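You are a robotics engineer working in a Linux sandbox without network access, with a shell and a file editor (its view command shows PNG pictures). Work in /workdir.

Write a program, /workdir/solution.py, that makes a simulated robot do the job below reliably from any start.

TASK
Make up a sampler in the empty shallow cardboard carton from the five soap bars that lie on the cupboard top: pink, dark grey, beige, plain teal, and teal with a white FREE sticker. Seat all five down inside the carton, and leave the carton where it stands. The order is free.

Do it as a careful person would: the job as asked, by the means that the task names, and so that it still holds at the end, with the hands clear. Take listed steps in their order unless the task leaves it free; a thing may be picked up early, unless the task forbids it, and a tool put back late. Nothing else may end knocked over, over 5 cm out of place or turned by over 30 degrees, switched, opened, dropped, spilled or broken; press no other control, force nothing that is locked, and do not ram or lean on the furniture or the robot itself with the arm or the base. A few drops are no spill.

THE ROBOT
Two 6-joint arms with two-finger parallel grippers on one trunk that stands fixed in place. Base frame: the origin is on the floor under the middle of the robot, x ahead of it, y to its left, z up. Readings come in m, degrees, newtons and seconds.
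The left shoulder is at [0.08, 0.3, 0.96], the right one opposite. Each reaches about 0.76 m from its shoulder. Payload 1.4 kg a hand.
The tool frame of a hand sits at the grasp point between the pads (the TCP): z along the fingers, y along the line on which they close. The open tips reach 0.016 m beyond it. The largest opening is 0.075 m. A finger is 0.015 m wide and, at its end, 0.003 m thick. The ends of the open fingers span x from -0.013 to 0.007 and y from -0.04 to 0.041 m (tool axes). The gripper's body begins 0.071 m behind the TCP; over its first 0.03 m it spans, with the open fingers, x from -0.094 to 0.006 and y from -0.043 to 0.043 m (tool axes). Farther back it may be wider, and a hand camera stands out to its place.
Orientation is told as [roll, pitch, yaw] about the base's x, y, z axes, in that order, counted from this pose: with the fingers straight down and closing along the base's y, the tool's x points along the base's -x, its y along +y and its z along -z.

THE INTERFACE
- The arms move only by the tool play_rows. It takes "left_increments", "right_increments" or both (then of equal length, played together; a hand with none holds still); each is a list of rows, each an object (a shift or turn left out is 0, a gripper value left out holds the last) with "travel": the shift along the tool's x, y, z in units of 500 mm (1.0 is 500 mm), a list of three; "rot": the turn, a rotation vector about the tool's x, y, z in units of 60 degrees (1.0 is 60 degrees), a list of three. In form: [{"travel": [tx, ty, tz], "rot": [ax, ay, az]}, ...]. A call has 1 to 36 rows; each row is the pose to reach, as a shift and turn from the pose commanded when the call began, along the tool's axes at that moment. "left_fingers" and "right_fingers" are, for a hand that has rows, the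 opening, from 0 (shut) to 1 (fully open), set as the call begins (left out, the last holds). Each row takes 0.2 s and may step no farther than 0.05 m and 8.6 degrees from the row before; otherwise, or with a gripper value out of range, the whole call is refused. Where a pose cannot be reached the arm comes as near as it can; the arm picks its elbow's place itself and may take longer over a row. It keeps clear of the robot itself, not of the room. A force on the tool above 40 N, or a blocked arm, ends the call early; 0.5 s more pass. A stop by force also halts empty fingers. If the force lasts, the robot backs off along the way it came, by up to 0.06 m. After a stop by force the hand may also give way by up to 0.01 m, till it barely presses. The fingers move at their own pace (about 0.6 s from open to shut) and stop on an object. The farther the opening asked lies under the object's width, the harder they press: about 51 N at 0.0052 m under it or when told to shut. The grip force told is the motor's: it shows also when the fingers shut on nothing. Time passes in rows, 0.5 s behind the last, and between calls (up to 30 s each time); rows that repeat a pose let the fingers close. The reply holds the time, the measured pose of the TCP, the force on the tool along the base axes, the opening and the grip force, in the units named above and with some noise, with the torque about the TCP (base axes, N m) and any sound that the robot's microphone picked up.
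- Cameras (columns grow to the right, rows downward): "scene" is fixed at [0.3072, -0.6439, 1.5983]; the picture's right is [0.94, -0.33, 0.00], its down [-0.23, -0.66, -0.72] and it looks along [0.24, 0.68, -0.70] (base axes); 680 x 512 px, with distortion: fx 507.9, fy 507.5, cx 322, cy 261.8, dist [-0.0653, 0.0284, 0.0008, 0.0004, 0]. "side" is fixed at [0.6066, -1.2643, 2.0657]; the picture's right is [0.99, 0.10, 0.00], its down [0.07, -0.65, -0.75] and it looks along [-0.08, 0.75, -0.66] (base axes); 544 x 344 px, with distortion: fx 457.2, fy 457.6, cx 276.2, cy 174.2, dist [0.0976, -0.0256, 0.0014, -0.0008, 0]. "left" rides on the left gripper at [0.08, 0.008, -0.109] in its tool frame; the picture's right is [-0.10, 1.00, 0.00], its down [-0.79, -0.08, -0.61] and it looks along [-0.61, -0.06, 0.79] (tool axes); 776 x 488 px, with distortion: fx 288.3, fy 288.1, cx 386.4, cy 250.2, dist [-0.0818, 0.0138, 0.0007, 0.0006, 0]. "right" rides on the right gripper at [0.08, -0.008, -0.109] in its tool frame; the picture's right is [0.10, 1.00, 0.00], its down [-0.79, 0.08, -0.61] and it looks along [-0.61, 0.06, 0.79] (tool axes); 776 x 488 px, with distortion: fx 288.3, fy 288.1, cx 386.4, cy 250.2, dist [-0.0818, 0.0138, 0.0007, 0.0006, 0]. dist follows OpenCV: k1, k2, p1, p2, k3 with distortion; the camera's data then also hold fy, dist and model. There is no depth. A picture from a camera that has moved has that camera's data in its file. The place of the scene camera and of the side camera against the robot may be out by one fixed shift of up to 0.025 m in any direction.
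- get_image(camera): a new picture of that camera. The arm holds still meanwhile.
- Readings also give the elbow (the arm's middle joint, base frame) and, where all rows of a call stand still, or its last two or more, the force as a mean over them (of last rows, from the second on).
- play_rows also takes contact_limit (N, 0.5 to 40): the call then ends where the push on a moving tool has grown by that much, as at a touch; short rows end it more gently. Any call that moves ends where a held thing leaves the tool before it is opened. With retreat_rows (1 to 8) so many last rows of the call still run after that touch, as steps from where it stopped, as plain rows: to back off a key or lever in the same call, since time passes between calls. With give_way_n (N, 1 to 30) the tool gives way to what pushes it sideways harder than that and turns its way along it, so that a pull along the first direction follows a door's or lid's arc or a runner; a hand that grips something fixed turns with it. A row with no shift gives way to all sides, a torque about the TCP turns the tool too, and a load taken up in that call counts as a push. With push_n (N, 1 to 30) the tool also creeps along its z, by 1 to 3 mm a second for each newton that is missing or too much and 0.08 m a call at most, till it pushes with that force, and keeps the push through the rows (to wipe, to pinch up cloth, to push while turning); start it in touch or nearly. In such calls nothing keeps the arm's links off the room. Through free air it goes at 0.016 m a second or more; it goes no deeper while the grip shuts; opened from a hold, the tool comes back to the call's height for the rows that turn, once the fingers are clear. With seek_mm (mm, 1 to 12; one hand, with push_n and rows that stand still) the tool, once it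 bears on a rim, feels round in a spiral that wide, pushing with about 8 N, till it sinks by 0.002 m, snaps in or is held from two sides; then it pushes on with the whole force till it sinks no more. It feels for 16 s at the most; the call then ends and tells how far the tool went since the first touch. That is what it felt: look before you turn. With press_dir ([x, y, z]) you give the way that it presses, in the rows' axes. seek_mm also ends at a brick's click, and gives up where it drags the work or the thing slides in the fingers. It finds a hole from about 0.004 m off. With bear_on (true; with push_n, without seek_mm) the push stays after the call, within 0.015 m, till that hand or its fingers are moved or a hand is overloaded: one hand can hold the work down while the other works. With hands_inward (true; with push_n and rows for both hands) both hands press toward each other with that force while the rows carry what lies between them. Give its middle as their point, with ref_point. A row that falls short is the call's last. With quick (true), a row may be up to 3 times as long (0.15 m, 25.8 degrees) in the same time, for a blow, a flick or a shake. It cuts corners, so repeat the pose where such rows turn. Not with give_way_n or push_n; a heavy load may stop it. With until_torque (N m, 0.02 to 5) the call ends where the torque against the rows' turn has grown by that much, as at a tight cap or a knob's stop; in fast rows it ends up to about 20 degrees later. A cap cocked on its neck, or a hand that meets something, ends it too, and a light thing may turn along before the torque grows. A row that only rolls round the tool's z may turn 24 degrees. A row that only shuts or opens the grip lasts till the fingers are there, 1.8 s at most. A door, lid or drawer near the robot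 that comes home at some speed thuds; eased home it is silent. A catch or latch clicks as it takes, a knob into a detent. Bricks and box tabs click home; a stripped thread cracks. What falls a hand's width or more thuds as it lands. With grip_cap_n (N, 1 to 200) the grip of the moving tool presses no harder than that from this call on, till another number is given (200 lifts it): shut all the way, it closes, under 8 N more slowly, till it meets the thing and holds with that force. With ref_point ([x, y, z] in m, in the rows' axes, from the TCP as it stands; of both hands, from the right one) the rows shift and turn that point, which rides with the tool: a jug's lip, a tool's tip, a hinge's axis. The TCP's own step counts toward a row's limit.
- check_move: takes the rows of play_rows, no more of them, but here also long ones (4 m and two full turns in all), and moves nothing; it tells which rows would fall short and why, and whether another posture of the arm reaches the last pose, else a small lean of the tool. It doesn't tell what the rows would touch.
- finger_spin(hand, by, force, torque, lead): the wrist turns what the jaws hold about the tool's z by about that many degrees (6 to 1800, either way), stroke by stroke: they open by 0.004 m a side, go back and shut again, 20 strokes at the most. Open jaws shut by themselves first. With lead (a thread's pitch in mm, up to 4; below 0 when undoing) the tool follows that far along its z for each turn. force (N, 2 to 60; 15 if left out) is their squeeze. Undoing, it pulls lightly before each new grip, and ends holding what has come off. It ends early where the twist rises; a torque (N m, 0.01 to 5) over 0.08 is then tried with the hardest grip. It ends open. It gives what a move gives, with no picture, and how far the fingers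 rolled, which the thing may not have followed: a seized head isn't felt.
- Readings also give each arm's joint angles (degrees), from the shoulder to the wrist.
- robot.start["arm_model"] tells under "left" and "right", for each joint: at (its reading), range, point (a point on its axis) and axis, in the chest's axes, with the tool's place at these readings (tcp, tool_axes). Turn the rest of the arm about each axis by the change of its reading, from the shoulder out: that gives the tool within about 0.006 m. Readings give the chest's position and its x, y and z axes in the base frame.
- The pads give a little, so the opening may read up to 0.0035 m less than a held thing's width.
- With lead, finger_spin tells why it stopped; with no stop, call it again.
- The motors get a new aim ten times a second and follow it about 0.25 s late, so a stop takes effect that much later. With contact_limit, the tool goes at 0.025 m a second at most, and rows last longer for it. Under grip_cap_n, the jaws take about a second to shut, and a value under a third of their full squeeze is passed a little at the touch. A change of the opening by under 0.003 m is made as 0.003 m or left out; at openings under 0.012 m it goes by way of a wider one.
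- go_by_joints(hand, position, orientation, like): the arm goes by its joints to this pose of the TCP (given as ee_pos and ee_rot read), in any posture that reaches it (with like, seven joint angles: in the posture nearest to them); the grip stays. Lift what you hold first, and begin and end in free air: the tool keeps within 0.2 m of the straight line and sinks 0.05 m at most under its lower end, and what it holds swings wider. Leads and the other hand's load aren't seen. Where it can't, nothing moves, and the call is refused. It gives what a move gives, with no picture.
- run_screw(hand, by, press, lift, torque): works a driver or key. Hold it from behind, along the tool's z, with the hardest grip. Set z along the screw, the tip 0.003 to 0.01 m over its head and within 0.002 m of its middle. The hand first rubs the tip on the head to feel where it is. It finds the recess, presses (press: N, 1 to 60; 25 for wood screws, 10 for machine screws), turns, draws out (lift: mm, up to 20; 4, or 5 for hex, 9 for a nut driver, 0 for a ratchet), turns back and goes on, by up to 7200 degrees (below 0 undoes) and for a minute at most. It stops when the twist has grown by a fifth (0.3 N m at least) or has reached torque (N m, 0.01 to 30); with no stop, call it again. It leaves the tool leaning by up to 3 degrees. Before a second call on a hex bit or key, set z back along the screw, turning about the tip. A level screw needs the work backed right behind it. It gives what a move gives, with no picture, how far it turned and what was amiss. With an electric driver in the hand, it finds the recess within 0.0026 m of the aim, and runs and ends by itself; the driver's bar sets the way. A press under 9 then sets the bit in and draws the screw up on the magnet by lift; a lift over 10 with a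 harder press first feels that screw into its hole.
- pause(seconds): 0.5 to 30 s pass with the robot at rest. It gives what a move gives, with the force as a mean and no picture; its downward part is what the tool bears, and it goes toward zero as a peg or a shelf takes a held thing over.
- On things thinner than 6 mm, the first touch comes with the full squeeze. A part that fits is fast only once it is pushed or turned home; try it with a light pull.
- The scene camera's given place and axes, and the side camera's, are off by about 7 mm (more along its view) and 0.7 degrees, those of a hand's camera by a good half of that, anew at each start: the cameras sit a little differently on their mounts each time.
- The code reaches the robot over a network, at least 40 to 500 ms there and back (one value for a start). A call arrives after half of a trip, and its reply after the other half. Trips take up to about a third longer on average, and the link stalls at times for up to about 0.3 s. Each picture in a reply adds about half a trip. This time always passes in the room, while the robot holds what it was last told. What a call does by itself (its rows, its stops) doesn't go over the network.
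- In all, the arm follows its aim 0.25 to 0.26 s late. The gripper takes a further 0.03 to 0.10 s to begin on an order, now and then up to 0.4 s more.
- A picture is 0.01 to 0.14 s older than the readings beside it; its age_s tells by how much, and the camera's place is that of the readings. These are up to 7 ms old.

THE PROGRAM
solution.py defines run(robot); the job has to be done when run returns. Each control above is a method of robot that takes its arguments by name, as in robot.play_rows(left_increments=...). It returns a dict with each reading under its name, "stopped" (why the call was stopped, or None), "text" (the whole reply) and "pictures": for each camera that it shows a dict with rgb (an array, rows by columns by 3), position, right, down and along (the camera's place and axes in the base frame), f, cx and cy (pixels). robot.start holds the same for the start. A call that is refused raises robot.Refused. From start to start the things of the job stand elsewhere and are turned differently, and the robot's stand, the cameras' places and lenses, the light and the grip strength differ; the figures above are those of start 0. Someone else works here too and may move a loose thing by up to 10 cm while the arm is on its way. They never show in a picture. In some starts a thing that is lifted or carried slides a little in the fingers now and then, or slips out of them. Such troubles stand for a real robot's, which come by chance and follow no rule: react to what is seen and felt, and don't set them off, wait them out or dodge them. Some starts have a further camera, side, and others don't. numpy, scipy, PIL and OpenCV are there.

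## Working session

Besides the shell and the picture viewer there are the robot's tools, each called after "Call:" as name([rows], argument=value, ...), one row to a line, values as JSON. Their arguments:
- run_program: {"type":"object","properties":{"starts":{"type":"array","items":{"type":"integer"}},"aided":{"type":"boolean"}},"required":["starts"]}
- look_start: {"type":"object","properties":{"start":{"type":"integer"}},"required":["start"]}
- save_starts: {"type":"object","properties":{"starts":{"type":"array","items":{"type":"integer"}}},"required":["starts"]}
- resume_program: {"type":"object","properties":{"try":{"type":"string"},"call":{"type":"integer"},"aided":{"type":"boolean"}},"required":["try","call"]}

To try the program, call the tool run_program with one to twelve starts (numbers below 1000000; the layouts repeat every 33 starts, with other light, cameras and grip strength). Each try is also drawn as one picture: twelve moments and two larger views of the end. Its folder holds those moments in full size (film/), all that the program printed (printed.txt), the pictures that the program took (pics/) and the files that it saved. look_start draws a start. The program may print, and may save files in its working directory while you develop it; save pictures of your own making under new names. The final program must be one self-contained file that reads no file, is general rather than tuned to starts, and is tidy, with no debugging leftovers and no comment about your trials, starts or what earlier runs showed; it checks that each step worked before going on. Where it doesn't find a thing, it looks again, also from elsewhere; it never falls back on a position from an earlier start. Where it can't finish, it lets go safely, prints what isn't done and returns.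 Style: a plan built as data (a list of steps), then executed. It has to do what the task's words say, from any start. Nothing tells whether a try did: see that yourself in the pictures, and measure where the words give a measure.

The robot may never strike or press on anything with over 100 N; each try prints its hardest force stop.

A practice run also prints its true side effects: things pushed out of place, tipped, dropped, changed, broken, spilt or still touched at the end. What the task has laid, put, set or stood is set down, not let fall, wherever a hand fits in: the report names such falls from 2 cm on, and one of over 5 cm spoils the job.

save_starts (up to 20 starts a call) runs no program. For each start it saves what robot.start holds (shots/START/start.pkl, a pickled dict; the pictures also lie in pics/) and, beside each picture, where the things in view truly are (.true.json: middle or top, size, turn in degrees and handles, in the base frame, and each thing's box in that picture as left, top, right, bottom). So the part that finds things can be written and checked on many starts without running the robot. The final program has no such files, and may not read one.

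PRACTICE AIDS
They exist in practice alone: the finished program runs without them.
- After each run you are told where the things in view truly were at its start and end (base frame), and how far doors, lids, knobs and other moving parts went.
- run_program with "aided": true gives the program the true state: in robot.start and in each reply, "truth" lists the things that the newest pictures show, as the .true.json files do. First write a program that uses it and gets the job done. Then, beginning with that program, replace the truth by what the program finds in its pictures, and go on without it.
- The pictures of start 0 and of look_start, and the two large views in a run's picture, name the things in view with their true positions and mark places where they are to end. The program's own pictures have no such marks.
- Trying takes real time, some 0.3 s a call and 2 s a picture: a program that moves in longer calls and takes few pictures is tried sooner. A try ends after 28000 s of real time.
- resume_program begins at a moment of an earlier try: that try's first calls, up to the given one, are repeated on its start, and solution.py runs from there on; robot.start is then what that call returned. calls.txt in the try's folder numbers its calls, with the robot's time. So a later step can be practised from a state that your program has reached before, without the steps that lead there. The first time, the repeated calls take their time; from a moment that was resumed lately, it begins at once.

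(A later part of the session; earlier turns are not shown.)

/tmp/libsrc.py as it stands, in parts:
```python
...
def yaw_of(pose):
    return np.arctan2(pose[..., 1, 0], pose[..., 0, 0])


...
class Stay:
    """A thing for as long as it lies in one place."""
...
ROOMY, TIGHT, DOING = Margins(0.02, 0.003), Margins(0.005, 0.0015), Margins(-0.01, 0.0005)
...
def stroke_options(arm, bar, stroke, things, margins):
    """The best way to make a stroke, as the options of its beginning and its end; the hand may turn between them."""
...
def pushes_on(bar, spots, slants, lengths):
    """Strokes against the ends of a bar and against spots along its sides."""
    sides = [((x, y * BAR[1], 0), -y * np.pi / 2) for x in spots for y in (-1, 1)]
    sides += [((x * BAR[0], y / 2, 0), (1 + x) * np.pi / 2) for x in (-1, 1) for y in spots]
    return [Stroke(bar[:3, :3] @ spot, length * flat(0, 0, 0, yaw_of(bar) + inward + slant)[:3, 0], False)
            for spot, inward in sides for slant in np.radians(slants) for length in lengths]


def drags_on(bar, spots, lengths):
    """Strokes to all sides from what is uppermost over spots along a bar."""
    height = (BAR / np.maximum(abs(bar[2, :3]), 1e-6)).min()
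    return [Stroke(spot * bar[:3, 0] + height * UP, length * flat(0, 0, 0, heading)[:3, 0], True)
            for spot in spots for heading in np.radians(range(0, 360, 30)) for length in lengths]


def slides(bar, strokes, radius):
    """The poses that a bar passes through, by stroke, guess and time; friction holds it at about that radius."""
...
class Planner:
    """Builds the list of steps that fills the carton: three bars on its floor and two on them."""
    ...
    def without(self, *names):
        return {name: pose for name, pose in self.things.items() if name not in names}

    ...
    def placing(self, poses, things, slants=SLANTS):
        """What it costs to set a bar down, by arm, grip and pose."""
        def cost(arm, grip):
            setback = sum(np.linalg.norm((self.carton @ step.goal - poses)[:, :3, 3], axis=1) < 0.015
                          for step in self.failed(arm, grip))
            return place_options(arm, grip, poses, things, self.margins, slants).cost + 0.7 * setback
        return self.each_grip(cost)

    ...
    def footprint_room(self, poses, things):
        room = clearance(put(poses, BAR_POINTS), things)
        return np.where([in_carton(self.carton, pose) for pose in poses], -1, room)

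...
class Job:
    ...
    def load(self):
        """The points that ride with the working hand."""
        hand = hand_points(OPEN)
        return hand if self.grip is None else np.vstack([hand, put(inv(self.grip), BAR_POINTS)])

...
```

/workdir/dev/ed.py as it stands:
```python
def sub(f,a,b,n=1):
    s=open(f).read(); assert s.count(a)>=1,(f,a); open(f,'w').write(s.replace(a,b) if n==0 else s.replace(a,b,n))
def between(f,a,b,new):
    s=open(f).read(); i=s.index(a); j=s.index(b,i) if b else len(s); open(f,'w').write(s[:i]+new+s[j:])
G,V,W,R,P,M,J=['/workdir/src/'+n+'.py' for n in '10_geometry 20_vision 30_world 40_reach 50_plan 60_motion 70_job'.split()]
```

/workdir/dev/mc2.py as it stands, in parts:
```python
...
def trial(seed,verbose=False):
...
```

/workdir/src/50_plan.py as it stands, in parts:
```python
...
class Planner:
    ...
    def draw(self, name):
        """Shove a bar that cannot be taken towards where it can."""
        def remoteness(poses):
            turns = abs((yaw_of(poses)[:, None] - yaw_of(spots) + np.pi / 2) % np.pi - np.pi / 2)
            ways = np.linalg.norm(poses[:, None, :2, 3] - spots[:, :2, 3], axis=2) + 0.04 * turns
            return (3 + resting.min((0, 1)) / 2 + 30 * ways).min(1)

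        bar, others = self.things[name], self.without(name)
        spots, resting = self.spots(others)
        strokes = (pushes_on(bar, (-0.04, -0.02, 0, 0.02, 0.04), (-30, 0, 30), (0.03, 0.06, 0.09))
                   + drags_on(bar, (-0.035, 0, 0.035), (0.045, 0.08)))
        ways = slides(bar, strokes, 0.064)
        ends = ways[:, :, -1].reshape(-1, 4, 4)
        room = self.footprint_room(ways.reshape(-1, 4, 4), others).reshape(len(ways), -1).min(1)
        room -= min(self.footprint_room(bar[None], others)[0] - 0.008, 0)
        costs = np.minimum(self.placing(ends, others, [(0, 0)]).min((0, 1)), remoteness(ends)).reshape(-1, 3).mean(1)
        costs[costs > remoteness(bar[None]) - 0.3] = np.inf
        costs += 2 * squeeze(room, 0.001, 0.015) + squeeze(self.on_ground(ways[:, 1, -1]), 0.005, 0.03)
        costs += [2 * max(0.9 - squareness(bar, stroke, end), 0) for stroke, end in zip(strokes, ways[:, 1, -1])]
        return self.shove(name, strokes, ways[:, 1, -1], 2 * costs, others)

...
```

```bash
cd /workdir/dev; cat mc2.py mc.py; cat t10.py | head -12; grep -h "truly" /dev/null; python3 - <<'E'
import glob,json
for s in range(20):
    try:
        T={}
        for f in glob.glob(f'/workdir/shots/{s}/pics/*.true.json')+glob.glob(f'/workdir/shots/{s}/*.true.json'):
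            d=json.load(open(f)); d=d if isinstance(d,list) else d.get('things',d)
            for t in d:
                if 'soap' in t['name']: T[tuple(t['centre'])]=t
        far=max([t for t in T.values() if 'bar' in t['name']],key=lambda t:t['centre'][0]); c=[t for t in T.values() if 'carton' in t['name']][0]
        print(s,far['centre'][:2],far['yaw'],'| carton',c['centre'][:2],c['yaw'])
    except Exception as e: print(s,e)
E
```

```text
from mc import *
def trial(seed,verbose=False):
    rng=np.random.default_rng(seed); s=int(rng.integers(20)); T=layout(s); cl=fake_clutter(others_of(s)); w=World(ideal()); w.clutter=cl
    w.stays={n:Stay(n,p) for n,p in T.items()}; w.note_ground(); name=NAMES[rng.choice(5,p=[.1,.2,.15,.4,.15])]
    T={n:T[n] for n in ('carton',name)}; p=T[name]
    while True:
        if seed%2: a=rng.uniform(0,2*np.pi); d=np.r_[np.cos(a),np.sin(a),0]*rng.uniform(.05,.1)
        else: d=(T['carton']-p)[:3,3]*(1,1,0)*rng.uniform(.1,.8)+np.r_[rng.normal(0,.02,2),0]
        q=flat(*(p[:3,3]+d),rng.uniform(0,np.pi))
        if not in_carton(T['carton'],q) and clearance(put(q,BAR_POINTS),{'carton':T['carton'],**cl})>.003 and q[0,3]<.76: break
    T[name]=q0=q; log=[]; t0=time.time()
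    for k in range(9):
        w.stays={n:Stay(n,p) for n,p in T.items()}; w.note_ground(); P=Planner(w,[],{}); st=None
        for P.margins in (ROOMY,TIGHT):
            ok=np.isfinite(P.picking(name).min())
            st=None if ok else P.draw(name)
            if ok or st: break
        if not st: break
        st=st[0]; log.append(show(st)); d=np.cross(UP,st.how.travel)/np.linalg.norm(st.how.travel)
        T[name]=slides(T[name],[Stroke(st.how.spot+d*rng.normal(0,.003),st.how.travel*.95+(0 if st.how.drag else d*(st.how.travel@np.cross(UP,-np.trunc(st.how.spot@T[name][:3,:3]/BAR*1.001)@T[name][:3,:3].T))*-.5),st.how.drag)],.064*np.exp(rng.normal(0,.2)))[0,rng.integers(3) if st.how.drag else 1,-1]
    f=lambda c:'(%.0f,%.0f|%.0f)'%(*c[:2,3]*1000,np.degrees(yaw_of(c))%180)
    if not ok or verbose: print(seed,'L%d'%s,'carton',f(T['carton']),name,f(q0),'->',f(T[name]),len(log),'ok' if ok else 'FAIL','%.0fs'%(time.time()-t0),flush=True)
    return ok,len(log),sum(l[0]=="D" for l in log),T,w,name
if __name__=='__main__':
    R=[trial(s)[:3] for s in range(*map(int,sys.argv[1:]))]; print('ok',np.mean([r[0] for r in R]),'strokes',np.bincount([r[1] for r in R]),'drags',sum(r[2] for r in R))
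from t10 import *
def gen(seed):
    rng=np.random.default_rng(seed); s=int(rng.integers(20)) if seed%2 else int(rng.choice([0,17,3,4,16,5,6,13,19,9])); T0=layout(s); c=others_of(s); cl=fake_clutter(c)
    while True:
        T={}; off=np.r_[rng.uniform(-.015,.015,2),0]
        for n in sorted(T0,key=lambda n:n!='carton'):
            for _ in range(200):
                p=T0[n]; q=flat(*(p[:3,3]+off+np.r_[rng.uniform(-.02,.02,2)*(1 if n=='carton' else 2),0]),rng.uniform(-np.pi,np.pi))
                if n=='carton' or (not in_carton(T['carton'],q) and clearance(put(q,BAR_POINTS),{**T,**cl})>.02 and q[0,3]<.75): T[n]=q; break
        if len(T)==6: return s,T,c,rng
def fits(T,n,q):
    c=T['carton']; l=put(inv(c)@q,corners(BAR))
    if in_carton(c,q) and (abs(l[:,:2])>INSIDE).any(): return False
    same=[p for k,p in T.items() if k not in(n,'carton') and abs(p[2,3]-q[2,3])<.008]
    return not same or clearance(put(q,BAR_POINTS),dict(enumerate(same)))>-.001
def close_up(P,row):
    for before, name in zip(row, row[1:]):
        P.things[name] = shifted(P.things[name], max(P.span(P.things[before])[1] - P.span(P.things[name])[0], 0) * P.away)
def sim(seed,verbose=False):
    s,T,c,rng=gen(seed); log=[]; t0=time.time(); w=World(ideal()); w.clutter=fake_clutter(c); c0=T['carton']; tmax=0
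    w.stays={n:Stay(n,p) for n,p in T.items()}; w.note_ground()
    for k in range(36):
        w.stays={n:Stay(n,p) for n,p in T.items()}; P=Planner(w,[],{})
        if not P.bars(None): break
        t=time.time(); st=P.next_steps(); tight=P.margins is TIGHT; tmax=max(tmax,time.time()-t)
        if not st: break
        st=st[0]; log.append('!'*tight+show(st)); goal=T['carton']@st.goal
        for _ in range(50):
            if st.action=='carry': q=flat(*(goal[:3,3]+np.r_[rng.normal(0,.003,2),0]),yaw_of(goal)+rng.normal(0,.03))
            else:
                inside=in_carton(T['carton'],goal); d=np.cross(UP,st.how.travel)/np.linalg.norm(st.how.travel)
                tr=st.how.travel*(1+rng.normal(-.003,.002)/np.linalg.norm(st.how.travel))+d*rng.normal(0,.002)
                q=slides(T[st.name],[Stroke(st.how.spot+d*rng.normal(0,.002),tr,st.how.drag)],(.02 if inside else .064)*np.exp(rng.normal(0,.2)))[0,rng.integers(3) if st.how.drag else 1,-1]
            if fits(T,st.name,q): break
        else: q=goal
        lev=level_of(T['carton'],T[st.name]); row=P.row(lev) if st.action=='shove' and lev is not None else []
        P.things[st.name]=q; close_up(P,row); T={n:P.things[n] for n in T}
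    left=[n for n in NAMES if level_of(T['carton'],T[n]) is None]
    print(seed,'L%d'%s,'carton(%.0f,%.0f|%.0f)'%(*c0[:2,3]*1000,np.degrees(yaw_of(c0))),'%.0fs max%.0fs'%(time.time()-t0,tmax),len(log),'FAIL '+str(left) if left else 'ok','tight'*any('!' in l for l in log),' '.join(log) if left or verbose or len(log)>20 else '',flush=True)
    return T,w
if __name__=='__main__':
    a=sys.argv[1:]
    if a[0]=='v': 
        for seed in a[1:]: sim(int(seed),True)
    else:
        for seed in range(*map(int,a)): sim(seed)
from lib import *
GN=[(l,o) for l in (0,14,26,37,46) for o in (0,18,35)]
def show(st):
    g=st.goal; how=GN[[x is st.how for x in GRIPS].index(True)] if st.action=='carry' else ((st.how.spot[:2]*1000).astype(int).tolist(),(st.how.travel[:2]*1000).astype(int).tolist())
    lev=level_of(np.eye(4),g)
    return f"{'D' if st.action=='shove' and st.how.drag else st.action[0]}:{st.name[:3]}:{st.arm.name[0].upper()}{how}>{'T' if lev is None else lev}({g[0,3]*1000:.0f},{g[1,3]*1000:.0f},{np.degrees(yaw_of(g))%180:.0f})".replace(' ','')
def plan_for(T,c):
    w=World(ideal()); w.stays={n:Stay(n,p) for n,p in T.items()}; w.note_ground(); w.clutter=fake_clutter(c); P=Planner(w,[],{}); t=time.time(); plan=P.plan()
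    return P,plan,time.time()-t
if __name__=='__main__':
  for s in map(int,sys.argv[1:]):
    P,plan,t=plan_for(layout(s),others_of(s)); print(s,'%.0fs'%t,'LEFT %s'%P.bars(None) if P.bars(None) else 'ok',' '.join(map(show,plan)),flush=True)
0 [0.726, 0.278] -88.0 | carton [0.67, 0.019] 8.0
1 [0.681, 0.368] -26.0 | carton [0.556, 0.073] 22.0
2 [0.672, 0.14] 59.0 | carton [0.45, -0.04] -90.0
3 [0.66, 0.196] -78.0 | carton [0.623, -0.024] 10.0
4 [0.71, 0.127] -86.0 | carton [0.624, -0.063] 165.0
5 [0.688, 0.297] 87.0 | carton [0.615, 0.079] -93.0
6 [0.692, 0.307] 44.0 | carton [0.575, 0.009] 7.0
7 [0.623, 0.347] 159.0 | carton [0.507, 0.04] 169.0
8 [0.657, 0.07] 124.0 | carton [0.5, -0.04] -90.0
9 [0.689, 0.24] -67.0 | carton [0.573, -0.05] 38.0
10 [0.692, 0.328] -171.0 | carton [0.504, 0.089] 151.0
11 [0.74, 0.231] 25.0 | carton [0.536, 0.031] 179.0
12 [0.63, 0.202] -50.0 | carton [0.564, 0.012] 169.0
13 [0.724, 0.204] -81.0 | carton [0.577, 0.005] -20.0
14 [0.665, 0.165] 84.0 | carton [0.5, 0.01] -90.0
15 [0.671, 0.22] -139.0 | carton [0.563, 0.051] -3.0
16 [0.685, 0.27] 137.0 | carton [0.629, 0.046] -47.0
17 [0.698, 0.254] 136.0 | carton [0.69, -0.073] -20.0
18 [0.673, 0.111] -48.0 | carton [0.514, -0.018] -93.0
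19 [0.683, 0.185] -129.0 | carton [0.418, -0.098] -91.0
```

```bash
cd /workdir/dev; python3 - <<'E'
from ed import *
sub(P,'''        strokes = (pushes_on(bar, (-0.04, -0.02, 0, 0.02, 0.04), (-30, 0, 30), (0.03, 0.06, 0.09))
                   + drags_on(bar, (-0.035, 0, 0.035), (0.045, 0.08)))
''','''        strokes = pushes_on(bar, (-0.04, -0.02, 0, 0.02, 0.04), (-30, 0, 30), (0.03, 0.06, 0.09))
''')
sub('mc2.py','q[0,3]<.76','q[0,3]<.80')
E
export OMP_NUM_THREADS=1 OPENBLAS_NUM_THREADS=1
(python3 mc2.py 0 150 > /tmp/m0.txt 2>&1 &) ; python3 mc2.py 150 300 > /tmp/m1.txt 2>&1; sleep 20; cat /tmp/m0.txt /tmp/m1.txt
```

```text
61 L8 carton (500,-40|90) plain teal (757,68|171) -> (742,62|159) 2 FAIL 3s
ok 0.9933333333333333 strokes [102  37   8   1   0   2] drags 0
153 L13 carton (577,5|160) plain teal (795,264|69) -> (795,264|69) 0 FAIL 1s
165 L11 carton (536,31|179) plain teal (753,135|155) -> (753,135|155) 0 FAIL 1s
197 L18 carton (514,-18|87) plain teal (697,36|58) -> (704,65|59) 1 FAIL 4s
217 L14 carton (500,10|90) plain teal (655,83|62) -> (655,83|62) 0 FAIL 3s
ok 0.9733333333333334 strokes [107  37   4   2] drags 0
```

```bash
cd /workdir/dev; cat > t26.py <<'E'
from mc2 import *
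np.set_printoptions(precision=2,suppress=True,linewidth=200)
for seed in map(int,sys.argv[1:]):
    ok,n,_,T,w,name=trial(seed,True); w.stays={k:Stay(k,p) for k,p in T.items()}; P=Planner(w,[],{}); P.margins=TIGHT; bar=T[name]; others=P.without(name)
    strokes=pushes_on(bar,(-.05,-.04,-.02,0,.02,.04,.05),(-45,-30,0,30,45),(.02,.04,.07)); out=[]
    for st in strokes:
        for arm in P.arms:
            c=stroke_options(arm,bar,st,others,TIGHT)[0].cost
            if np.isfinite(c):
                e=slides(bar,[st],.064)[0,1,-1]; room=P.footprint_room(e[None],others)[0]; pl=P.placing(e[None],others,[(0,0)]).min()
                out.append((pl,c,arm.name,(st.spot@bar[:3,:3]*1000)[:2].round(),(st.travel[:2]*1000).round(),(e[:2,3]*1000).round(),round(np.degrees(yaw_of(e))%180),round(room*1000)))
    print(len(out),'feasible'); 
    for o in sorted(out,key=lambda o:(o[0],o[1]))[:14]: print('   %.1f %.1f'%o[:2],*o[2:])
E
export OMP_NUM_THREADS=1 OPENBLAS_NUM_THREADS=1; (python3 t26.py 217 61 153 > /tmp/a.txt &) ; python3 t26.py 197 165; sleep 15; cat /tmp/a.txt
```

```text
197 L18 carton (514,-18|87) plain teal (697,36|58) -> (704,65|59) 1 FAIL 5s
207 feasible
   inf 0.4 left [20. 30.] [20. -0.] [720.  63.] 52 50
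   inf 0.4 left [20. 30.] [19.  5.] [719.  68.] 52 50
   inf 0.4 left [40. 30.] [ 10. -17.] [711.  47.] 56 50
   inf 0.4 left [40. 30.] [ 17. -10.] [715.  54.] 52 50
   inf 0.4 left [40. 30.] [20. -0.] [716.  64.] 51 50
   inf 0.4 left [40. 30.] [19.  5.] [716.  69.] 51 50
   inf 0.4 left [40. 30.] [  5. -19.] [708.  45.] 58 50
   inf 0.4 left [50. 30.] [  5. -19.] [707.  45.] 57 50
   inf 0.4 left [50. 30.] [ 10. -17.] [709.  47.] 55 50
   inf 0.4 left [50. 30.] [ 17. -10.] [713.  55.] 51 50
   inf 0.4 left [50. 30.] [20. -0.] [715.  65.] 50 50
   inf 0.4 left [50. 30.] [19.  5.] [715.  70.] 51 50
   inf 0.4 left [50. 30.] [ 20. -35.] [714.  31.] 50 50
   inf 0.5 left [20. 30.] [40. -0.] [735.  61.] 45 50
165 L11 carton (536,31|179) plain teal (753,135|155) -> (753,135|155) 0 FAIL 1s
184 feasible
   inf 0.4 left [57. 10.] [  7. -19.] [761. 123.] 162 28
   inf 0.4 left [57. 10.] [ 11. -16.] [765. 124.] 161 33
   inf 0.4 left [57. 10.] [18. -9.] [771. 128.] 156 38
   inf 0.4 left [57. 10.] [20.  2.] [772. 133.] 151 38
   inf 0.4 left [57. 10.] [19.  7.] [770. 136.] 149 36
   inf 0.4 left [57. 10.] [38. 13.] [786. 137.] 143 50
   inf 0.4 left [57. 10.] [ 36. -17.] [790. 121.] 158 50
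   inf 0.4 left [57. 20.] [18. -9.] [771. 129.] 158 38
   inf 0.4 left [57. 20.] [20.  2.] [772. 134.] 153 39
   inf 0.4 left [57. 20.] [19.  7.] [771. 137.] 150 37
   inf 0.4 left [57. 20.] [ 36. -17.] [789. 125.] 161 50
   inf 0.4 left [57. 20.] [38. 13.] [789. 139.] 146 50
   inf 0.4 left [57. 20.] [40.  3.] [792. 134.] 151 50
   inf 0.4 left [57. 20.] [ 11. -16.] [764. 126.] 162 32
217 L14 carton (500,10|90) plain teal (655,83|62) -> (655,83|62) 0 FAIL 4s
```

```bash
cd /workdir; ls; ls src dev runs | head -120; wc -l src/*
```

```text
dev
pics
runs
shots
solution.py
src
start0
view
dev:
acc.py
ana0.py
ana1.py
ana2.py
ana3.py
base.py
build.py
cache
cal.pkl
cam.py
chk.py
devfit.py
dragx.py
dragy.py
dragz.py
dropx.py
e1.py
e2.py
e3.py
e4.py
e5.py
ed.py
fr.py
fr2.py
fr3.py
fr4.py
fr5.py
fr6.py
injx.py
injy.py
kin.py
labels.pkl
lib.py
logx.py
mc.py
mc2.py
mont.py
outl.py
outl0.pkl
outl1.pkl
outl2.py
probe1.py
probe2.py
probe3.py
pts.pkl
reg.py
rp.py
snaps.py
t10.py
t11.py
t12.py
t13.py
t14.py
t15.py
t16.py
t17.py
t18.py
t19.py
t2.py
t20.py
t21.py
t22.py
t23.py
t24.py
t25.py
t26.py
t3.py
t4.py
t5.py
t6.py
t7.py
t8.py
t9.py
t_survey.py
t_view.py
truecam.pkl
truth.py
vis0.py
vp.py
x1.py
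x2.py
x3.py
x4.py
x5.py
x6.py
xbase.py

runs:
002_start0
003_start0
004_start12
004_start14
004_start7
004_start8
005_start0
006_start0
007_start0
007_start13
007_start14
008_start2
009_start0
009_start2
010_start0
011_start1
011_start10
011_start16
011_start17
011_start19
011_start3
011_start5
011_start7
012_start1
013_start1
014_start1
015_start1
016_start1
016_start3
016_start4
016_start5
  201 src/10_geometry.py
  406 src/20_vision.py
  291 src/30_world.py
  261 src/40_reach.py
  339 src/50_plan.py
  105 src/60_motion.py
  323 src/70_job.py
 1926 total
```

```bash
cd /workdir/src; cat 50_plan*
```

```text
# ---------------------------------------------------------------------------------- planning

# action is "carry" (how: the grip) or "shove" (how: the stroke); goal is in the carton's frame.
Step = namedtuple("Step", "action name arm how goal")
RELAY, DRAW = 2.5, 6.0                        # costs of setting a bar down on the way, and of shoving it
EASE = 1.5, 2.0                               # cost up to which setting down is easy, by layer
INSIDE = CARTON[:2] - WALL


def level_of(carton, pose):
    """The layer (0 or 1) in which a bar lies flat inside the carton, else None."""
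    local = put(inv(carton) @ pose, corners(BAR))
    if (abs(local[:, :2]) < CARTON[:2] + 0.003).all() and local[:, 2].max() < CARTON[2] - 0.005:
        return int(local[:, 2].mean() + CARTON[2] > WALL + 2 * BAR[2]) if lies_flat(pose) else None


def slot_grid(level, yaws, spacing):
    """Poses in which a bar could lie in one layer, in the carton's frame."""
    slots = []
    for yaw in np.radians(yaws):
        play = INSIDE - 0.004 - abs(flat(0, 0, 0, yaw)[:2, :2]) @ BAR[:2]
        if play.min() >= 0:
            axes = [np.linspace(-p, p, 1 + 2 * round(p / spacing)) for p in play]
            slots.append(rigid((0, 0, yaw), lattice(*axes, [WALL + BAR[2] * (1 + 2 * level) - CARTON[2]])))
    return np.concatenate(slots)


SLOTS = slot_grid(0, (0, 75, 90, 105), 0.006), slot_grid(1, range(0, 180, 15), 0.009)


def finger_room(slots, others):
    """For each pair of bars, the gap that is left between them for a finger."""
    def one_way(a, b):
        points = put(inv(a)[:, None] @ b, corners(BAR)[::2])[..., :2]
        gaps = np.maximum(points.min(2), -points.max(2)) - BAR[:2]
        return np.maximum(gaps[..., 0] + 0.006, gaps[..., 1])
    return np.minimum(one_way(slots, others), one_way(others, slots).T)


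def footing(slots, bars):
    """How far each slot's middle lies within what these bars would hold up."""
    spots = lattice(np.linspace(-0.054, 0.054, 19), np.linspace(-0.027, 0.027, 10), [0])
    borne = np.zeros((len(slots), len(spots)), bool)
    for bar in bars:
        borne |= (abs(put(inv(bar) @ slots, spots)[..., :2]) < BAR[:2] - 0.002).all(2)
    angles = np.linspace(0, 2 * np.pi, 16, endpoint=False)
    outwards = spots[:, :2] @ np.array([np.cos(angles), np.sin(angles)])
    return np.where(borne[..., None], outwards, -1).max(1).min(1)


def pushes_on(bar, spots, slants, lengths):
    """Strokes against the ends of a bar and against spots along its sides."""
    sides = [((x, y * BAR[1], 0), -y * np.pi / 2) for x in spots for y in (-1, 1)]
    sides += [((x * BAR[0], y / 2, 0), (1 + x) * np.pi / 2) for x in (-1, 1) for y in spots]
    return [Stroke(bar[:3, :3] @ spot, length * flat(0, 0, 0, yaw_of(bar) + inward + slant)[:3, 0], False)
            for spot, inward in sides for slant in np.radians(slants) for length in lengths]


def drags_on(bar, spots, lengths):
    """Strokes to all sides from what is uppermost over spots along a bar."""
    height = (BAR / np.maximum(abs(bar[2, :3]), 1e-6)).min()
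    return [Stroke(spot * bar[:3, 0] + height * UP, length * flat(0, 0, 0, heading)[:3, 0], True)
            for spot in spots for heading in np.radians(range(0, 360, 30)) for length in lengths]


def slides(bar, strokes, radius):
    """The poses that a bar passes through, by stroke, guess and time; friction holds it at about that radius."""
    spot, travel, drag = (np.array(column)[:, None] for column in zip(*strokes))
    guesses = np.array([[-1], [0], [1]])
    spot = spot + 0.002 * guesses * np.cross(UP, travel) / np.linalg.norm(travel, axis=2, keepdims=True)
    lever, step, turn, poses = spot, travel / 6 * np.where(drag[..., None], 0.75 + 0.25 * guesses, 1), 0, []
    for count in range(1, 7):
        turn = turn + UP * np.cross(lever, step) / (radius**2 + (spot**2).sum(2, keepdims=True))
        lever = put(rigid(turn), spot[..., None, :])[..., 0, :]
        poses.append(rigid(turn, bar[:3, 3] + spot + count * step - lever) @ shifted(bar, -bar[:3, 3]))
    return np.stack(poses, 2)


def squareness(bar, stroke, end):
    """Cosine of the angle at which a stroke meets the side of the bar, at its beginning or at its end."""
    inward = -np.trunc(stroke.spot @ bar[:3, :3] / BAR * 1.001)
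    return min(pose[:3, :3] @ inward @ stroke.travel for pose in (bar, end)) / np.linalg.norm(stroke.travel)


class Planner:
    """Builds the list of steps that fills the carton: three bars on its floor and two on them."""

    def __init__(self, world, failures, slipped):
        self.arms, self.ground, self.failures = world.arms, world.ground, failures
        self.things, self.slipped, self.margins = world.flattened(), dict(slipped), ROOMY
        self.carton = self.things["carton"]
        self.away = self.carton[:3, 0] * np.sign(self.carton[:2, 0] @ self.carton[:2, 3])

    def plan(self):
        """The steps as far as they can be foreseen, which is up to the first shove."""
        plan = []
        while len(plan) < 12 and all(step.action == "carry" for step in plan):
            steps = self.clear_up() or self.next_steps()
            if not steps:
                break
            for step in steps:
                self.things[step.name] = self.carton @ step.goal
                self.slipped.pop(step.name, None)
            plan += steps
        return plan

    def bars(self, level):
        return [name for name in NAMES if name in self.things and level_of(self.carton, self.things[name]) == level]

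    def loose(self):
        """The bars that lie flat on the top."""
        return [name for name in self.bars(None)
                if lies_flat(self.things[name]) and not in_carton(self.carton, self.things[name])]

    def without(self, *names):
        return {name: pose for name, pose in self.things.items() if name not in names}

    def clear_up(self):
        """Lay a bar that has fallen into the carton, or leans anywhere, back on the top; or else dislodge it."""
        fallen = {name for name, tries in self.slipped.items() if tries < 5 and name in self.things}
        strays = fallen.union(self.bars(None)).difference(self.loose(), self.bars(0) if self.bars(1) else ())
        for name in sorted(strays, key=lambda name: -self.things[name][2, 3]):
            ways = [functools.partial(self.lay_aside, name, margins) for margins in (ROOMY, TIGHT, WEDGING)]
            ways.insert(3 - self.slipped.get(name, 0) % 2, functools.partial(self.dislodge, name))
            steps = next(filter(None, (way() for way in ways)), None)
            if steps:
                return steps
        return None

    def lay_aside(self, name, margins):
        self.margins = margins
        spots, resting = self.spots(self.without(name))
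        costs = self.picking(name)[..., None] + resting
        best = costs.min((0, 1)).argmin()
        return [self.carry(name, costs[..., best], spots[best])] if np.isfinite(costs.min()) else None

    def next_steps(self):
        """Fill the layer at ease if that can be; else by feeding bars in and pushing them on; else anyhow."""
        level, loose = int(len(self.bars(0)) >= 3), self.loose()
        slots, count = SLOTS[level], min(len(loose), 2 if level else 3 - len(self.bars(0)))
        feed = slots[(abs(slots[:, 0, 0]) < 0.01) & (abs(slots[:, 1, 3]) < 0.008)
                     & (abs(self.depth(slots) + 0.025) < 0.03)]
        for self.margins in (ROOMY, TIGHT):
            picking, draw = {name: self.picking(name) for name in loose}, functools.cache(self.draw)
            fill = functools.partial(self.fill, picking, draw)
            if any(np.isfinite(costs.min()) for costs in picking.values()):
                steps = (fill(level, slots, count, EASE[level]) or self.push(level) or fill(level, feed, 1, EASE[level])
                         or fill(level, slots, count) or fill(level, feed, 1))
            else:
                steps = next(filter(None, map(draw, loose)), None)
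            if steps or not loose:
                return steps
        return fill(level, slots, 1) or fill(1 - level, SLOTS[1 - level], 1)

    def depth(self, slots):
        """How far along the carton the slots lie, counted away from the robot."""
        return slots[..., 0, 3] * (self.carton[:3, 0] @ self.away)

    def each_grip(self, cost):
        return np.array([[cost(arm, grip) for grip in GRIPS] for arm in self.arms])

    def failed(self, arm, grip):
        return [step for step in self.failures if step.arm is arm and step.how is grip]

    def picking(self, name):
        """What it costs to take the bar, by arm and grip."""
        def cost(arm, grip):
            setback = sum(step.name == name for step in self.failed(arm, grip))
            return pick_option(arm, grip, self.things[name], self.without(name), self.margins).cost + setback
        return self.each_grip(cost)

    def placing(self, poses, things, slants=SLANTS):
        """What it costs to set a bar down, by arm, grip and pose."""
        def cost(arm, grip):
            setback = sum(np.linalg.norm((self.carton @ step.goal - poses)[:, :3, 3], axis=1) < 0.015
                          for step in self.failed(arm, grip))
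            return place_options(arm, grip, poses, things, self.margins, slants).cost + 0.7 * setback
        return self.each_grip(cost)

    def wobbliness(self, level, slots):
        """Cost of lying insecurely on the layer below."""
        if level and len(slots):
            return squeeze(footing(slots, [self.things[name] for name in self.bars(0)]), 0.012, 0.024)
        return np.zeros(len(slots))

    def fill(self, picking, draw, level, slots, count, limit=np.inf):
        """Choose count slots of a layer and loose bars for them; gives the steps for the first."""
        loose, slots = list(picking), self.carton @ slots
        if self.bars(level):
            slots = slots[finger_room(slots, np.array([self.things[n] for n in self.bars(level)])).min(1) > 0.006]
        wobbly = self.wobbliness(level, slots)
        slots, wobbly = slots[np.isfinite(wobbly)], wobbly[np.isfinite(wobbly)]
        if not len(slots):
            return None
        fixed, costs = self.without(*loose), []
        placing = self.placing(slots, fixed) + wobbly
        usable = placing.min((0, 1)) < limit
        slots, placing = slots[usable], placing[..., usable]
        for name in loose:
            picks = picking[name][..., None]
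            if np.isinf(picks.min()):           # to be drawn to the arm of its side, and best left till last
                own = np.array([[[arm.side * self.things[name][1, 3] >= 0]] for arm in self.arms])
                picks = np.where(own, DRAW + 10 * slots[:, 0, 3], np.inf)
            costs.append(np.minimum((picks + placing).min((0, 1)), picks.min((0, 1)) + RELAY + placing.min((0, 1))))
        for pairs in best_sets(np.array(costs), 2.5 * squeeze(finger_room(slots, slots), 0.010, 0.020), count)[:60:4]:
            bars, chosen = zip(*sorted(pairs, key=lambda pair: -slots[pair[1], 0, 3]))
            name, chosen = loose[bars[0]], slots[list(chosen)]
            if all(self.placing(chosen[[k]], {**fixed, **dict(enumerate(chosen[:k]))}).min() < limit + 0.5
                   for k in range(1, count)):
                steps = draw(name) if np.isinf(picking[name].min()) else self.move(name, picking[name], chosen[0])
                if steps:
                    return steps
        return None

    def carry(self, name, costs, pose):
        """The step that carries a bar to a pose with the cheapest arm and grip."""
        arm, grip = np.unravel_index(costs.argmin(), costs.shape)
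        return Step("carry", name, self.arms[arm], GRIPS[grip], inv(self.carton) @ pose)

    def move(self, name, picking, slot):
        """Carry a bar to its slot, if need be by way of a spot where it can be taken afresh."""
        others = self.without(name)
        placing = self.placing(slot[None], others)[..., 0]
        direct = picking + placing
        if direct.min() > picking.min() + RELAY + placing.min():
            spots, resting = self.spots(others)
            first, second = picking[..., None] + resting, placing[..., None] + resting
            total = first.min((0, 1)) + second.min((0, 1))
            if total.min() < direct.min():
                best = (total + np.linalg.norm(spots[:, :3, 3] - self.things[name][:3, 3], axis=1)).argmin()
                return [self.carry(name, first[..., best], spots[best]), self.carry(name, second[..., best], slot)]
        return [self.carry(name, direct, slot)] if np.isfinite(direct.min()) else None

    def spots(self, things):
        """Free places on the top, and what it costs to set a bar down there or take it up, by arm and grip."""
        grid = lattice(np.arange(0.3, 0.72, 0.03), np.arange(-0.4, 0.41, 0.04), np.radians(range(0, 180, 20)))
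        spots = rigid(np.outer(grid[:, 2], UP), grid * (1, 1, 0) + (TOP + BAR[2]) * UP)
        unsafe = squeeze(self.footprint_room(spots, things), 0.015, 0.016) + squeeze(self.on_ground(spots), 0.03, 0.031)
        keep = np.argsort(unsafe)[:max(np.isfinite(unsafe).sum(), 1)]
        return spots[keep], self.placing(spots[keep], things, [(0, 0)]) + unsafe[keep]

    def on_ground(self, poses):
        """How far the poses lie within the part of the top that things have been seen standing on."""
        return np.array([cv2.pointPolygonTest(self.ground, tuple(pose[:2, 3]), True) for pose in poses])

    def footprint_room(self, poses, things):
        room = clearance(put(poses, BAR_POINTS), things)
        return np.where([in_carton(self.carton, pose) for pose in poses], -1, room)

    def draw(self, name):
        """Shove a bar that cannot be taken towards where it can."""
        def remoteness(poses):
            turns = abs((yaw_of(poses)[:, None] - yaw_of(spots) + np.pi / 2) % np.pi - np.pi / 2)
            ways = np.linalg.norm(poses[:, None, :2, 3] - spots[:, :2, 3], axis=2) + 0.04 * turns
            return (3 + resting.min((0, 1)) / 2 + 30 * ways).min(1)

        bar, others = self.things[name], self.without(name)
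        spots, resting = self.spots(others)
        strokes = pushes_on(bar, (-0.04, -0.02, 0, 0.02, 0.04), (-30, 0, 30), (0.03, 0.06, 0.09))
        ways = slides(bar, strokes, 0.064)
        ends = ways[:, :, -1].reshape(-1, 4, 4)
        room = self.footprint_room(ways.reshape(-1, 4, 4), others).reshape(len(ways), -1).min(1)
        room -= min(self.footprint_room(bar[None], others)[0] - 0.008, 0)
        costs = np.minimum(self.placing(ends, others, [(0, 0)]).min((0, 1)), remoteness(ends)).reshape(-1, 3).mean(1)
        costs[costs > remoteness(bar[None]) - 0.3] = np.inf
        costs += 2 * squeeze(room, 0.001, 0.015) + squeeze(self.on_ground(ways[:, 1, -1]), 0.005, 0.03)
        costs += [2 * max(0.9 - squareness(bar, stroke, end), 0) for stroke, end in zip(strokes, ways[:, 1, -1])]
        return self.shove(name, strokes, ways[:, 1, -1], 2 * costs, others)

    def dislodge(self, name):
        """Drag a fallen bar that cannot be taken to where it has most room to lie flat."""
        bar, others = self.things[name], self.without(name)
        strokes, inside = drags_on(bar, (-0.025, 0, 0.025), [0.045]), in_carton(self.carton, bar)
        share, height = (0.25, bar[2, 3]) if lies_flat(bar) else (0.7, FLOOR + 3 * BAR[2] if inside else TOP + BAR[2])
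        ends = np.array([flat(*(bar[:3, 3] + share * stroke.travel)[:2], height, yaw_of(bar)) for stroke in strokes])
        room = clearance(put(ends, BAR_POINTS), above(others, height - BAR[2]))
        if inside:
            room = np.minimum(room, (INSIDE - abs(put(inv(self.carton) @ ends, corners(BAR))[..., :2])).min((1, 2)))
        costs = 300 * (room.max() - room) + squeeze(self.on_ground(ends), -0.02, 0.02)
        return self.shove(name, strokes, ends, np.where(room < room.max() - 0.01, np.inf, costs), others)

    def span(self, poses):
        """Where bars begin and end along the carton, and how much room they leave to its sides."""
        points = put(poses, corners(BAR)) - self.carton[:3, 3]
        depths = points @ self.away
        return depths.min(-1), depths.max(-1), INSIDE[1] - abs(points @ self.carton[:3, 1]).max(-1)

    def row(self, level):
        """The bars of a layer, nearest first."""
        return sorted(self.bars(level), key=lambda name: self.span(self.things[name])[0])

    def push(self, level):
        """Push the bars of a layer on along the carton, so that the next has room within reach."""
        row = self.row(level)
        if not row or self.bars(level + 1):
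            return None
        (rear, *rears), (_, *fronts), (beside, *_) = self.span(np.array([self.things[name] for name in row]))
        bar, lengths = self.things[row[0]], (0.012, 0.02, 0.03, 0.04)
        strokes = pushes_on(bar, np.arange(-0.036, 0.037, 0.003), (-15, 0, 15), lengths)
        ways = slides(bar, strokes, 0.02)
        behind, ahead, aside = self.span(ways[:, :, -1])
        room = INSIDE[0] - ahead.max(1) - (sum(fronts) - sum(rears))
        gain = behind.mean(1) - rear
        costs = (squeeze(gain, 0.006, 0.008) - 80 * gain + squeeze(room, 0.002, 0.008)
                 + squeeze(aside.min(1) - min(beside - 0.004, 0), 0.002, 0.012))
        costs[np.isfinite(costs)] += self.wobbliness(level, ways[np.isfinite(costs), 1, -1])
        by_length = costs.reshape(-1, len(lengths))
        by_length[by_length > by_length.min(0)] = np.inf
        return self.shove(row[0], strokes, ways[:, 1, -1], costs, self.without(*row))

    def shove(self, name, strokes, ends, costs, things):
        """The step for the stroke whose outcome and making cost least together."""
        best, steps = np.inf, None
        for at, arm in itertools.product(np.argsort(costs), self.arms):
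            if costs[at] + 1 < best:
                failed = sum(step.action == "shove" and step.name == name and step.arm is arm
                             and step.how.drag == strokes[at].drag for step in self.failures)
                making = stroke_options(arm, self.things[name], strokes[at], things, self.margins)[0].cost + failed
                if costs[at] + making < best:
                    best = costs[at] + making
                    steps = [Step("shove", name, arm, strokes[at], inv(self.carton) @ ends[at])]
        return steps


def best_sets(costs, crowding, count):
    """Cheap ways to pair up to three bars with as many slots, best first; costs is by bar and slot."""
    sets = []
    for first, added in enumerate(costs.min(0, initial=np.inf) + crowding):
        free = np.flatnonzero(np.isfinite(added))
        totals = (np.zeros(()), added[free], added[free, None] + added[free] + crowding[np.ix_(free, free)])[count - 1]
        if np.isfinite(totals).any():
            sets.append(sorted([first, *free[list(np.unravel_index(totals.argmin(), totals.shape))]]))
    ways = [(costs[bars, slots].sum() + sum(crowding[pair] for pair in itertools.combinations(slots, 2)), bars, slots)
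            for slots in set(map(tuple, sets)) for bars in itertools.permutations(range(len(costs)), count)]
    cheapest_of = {slots: bars for _, bars, slots in sorted(ways, reverse=True)}
    return [list(zip(bars, slots)) for cost, bars, slots in sorted(ways)
            if cheapest_of[slots] == bars and cost < np.inf]
```

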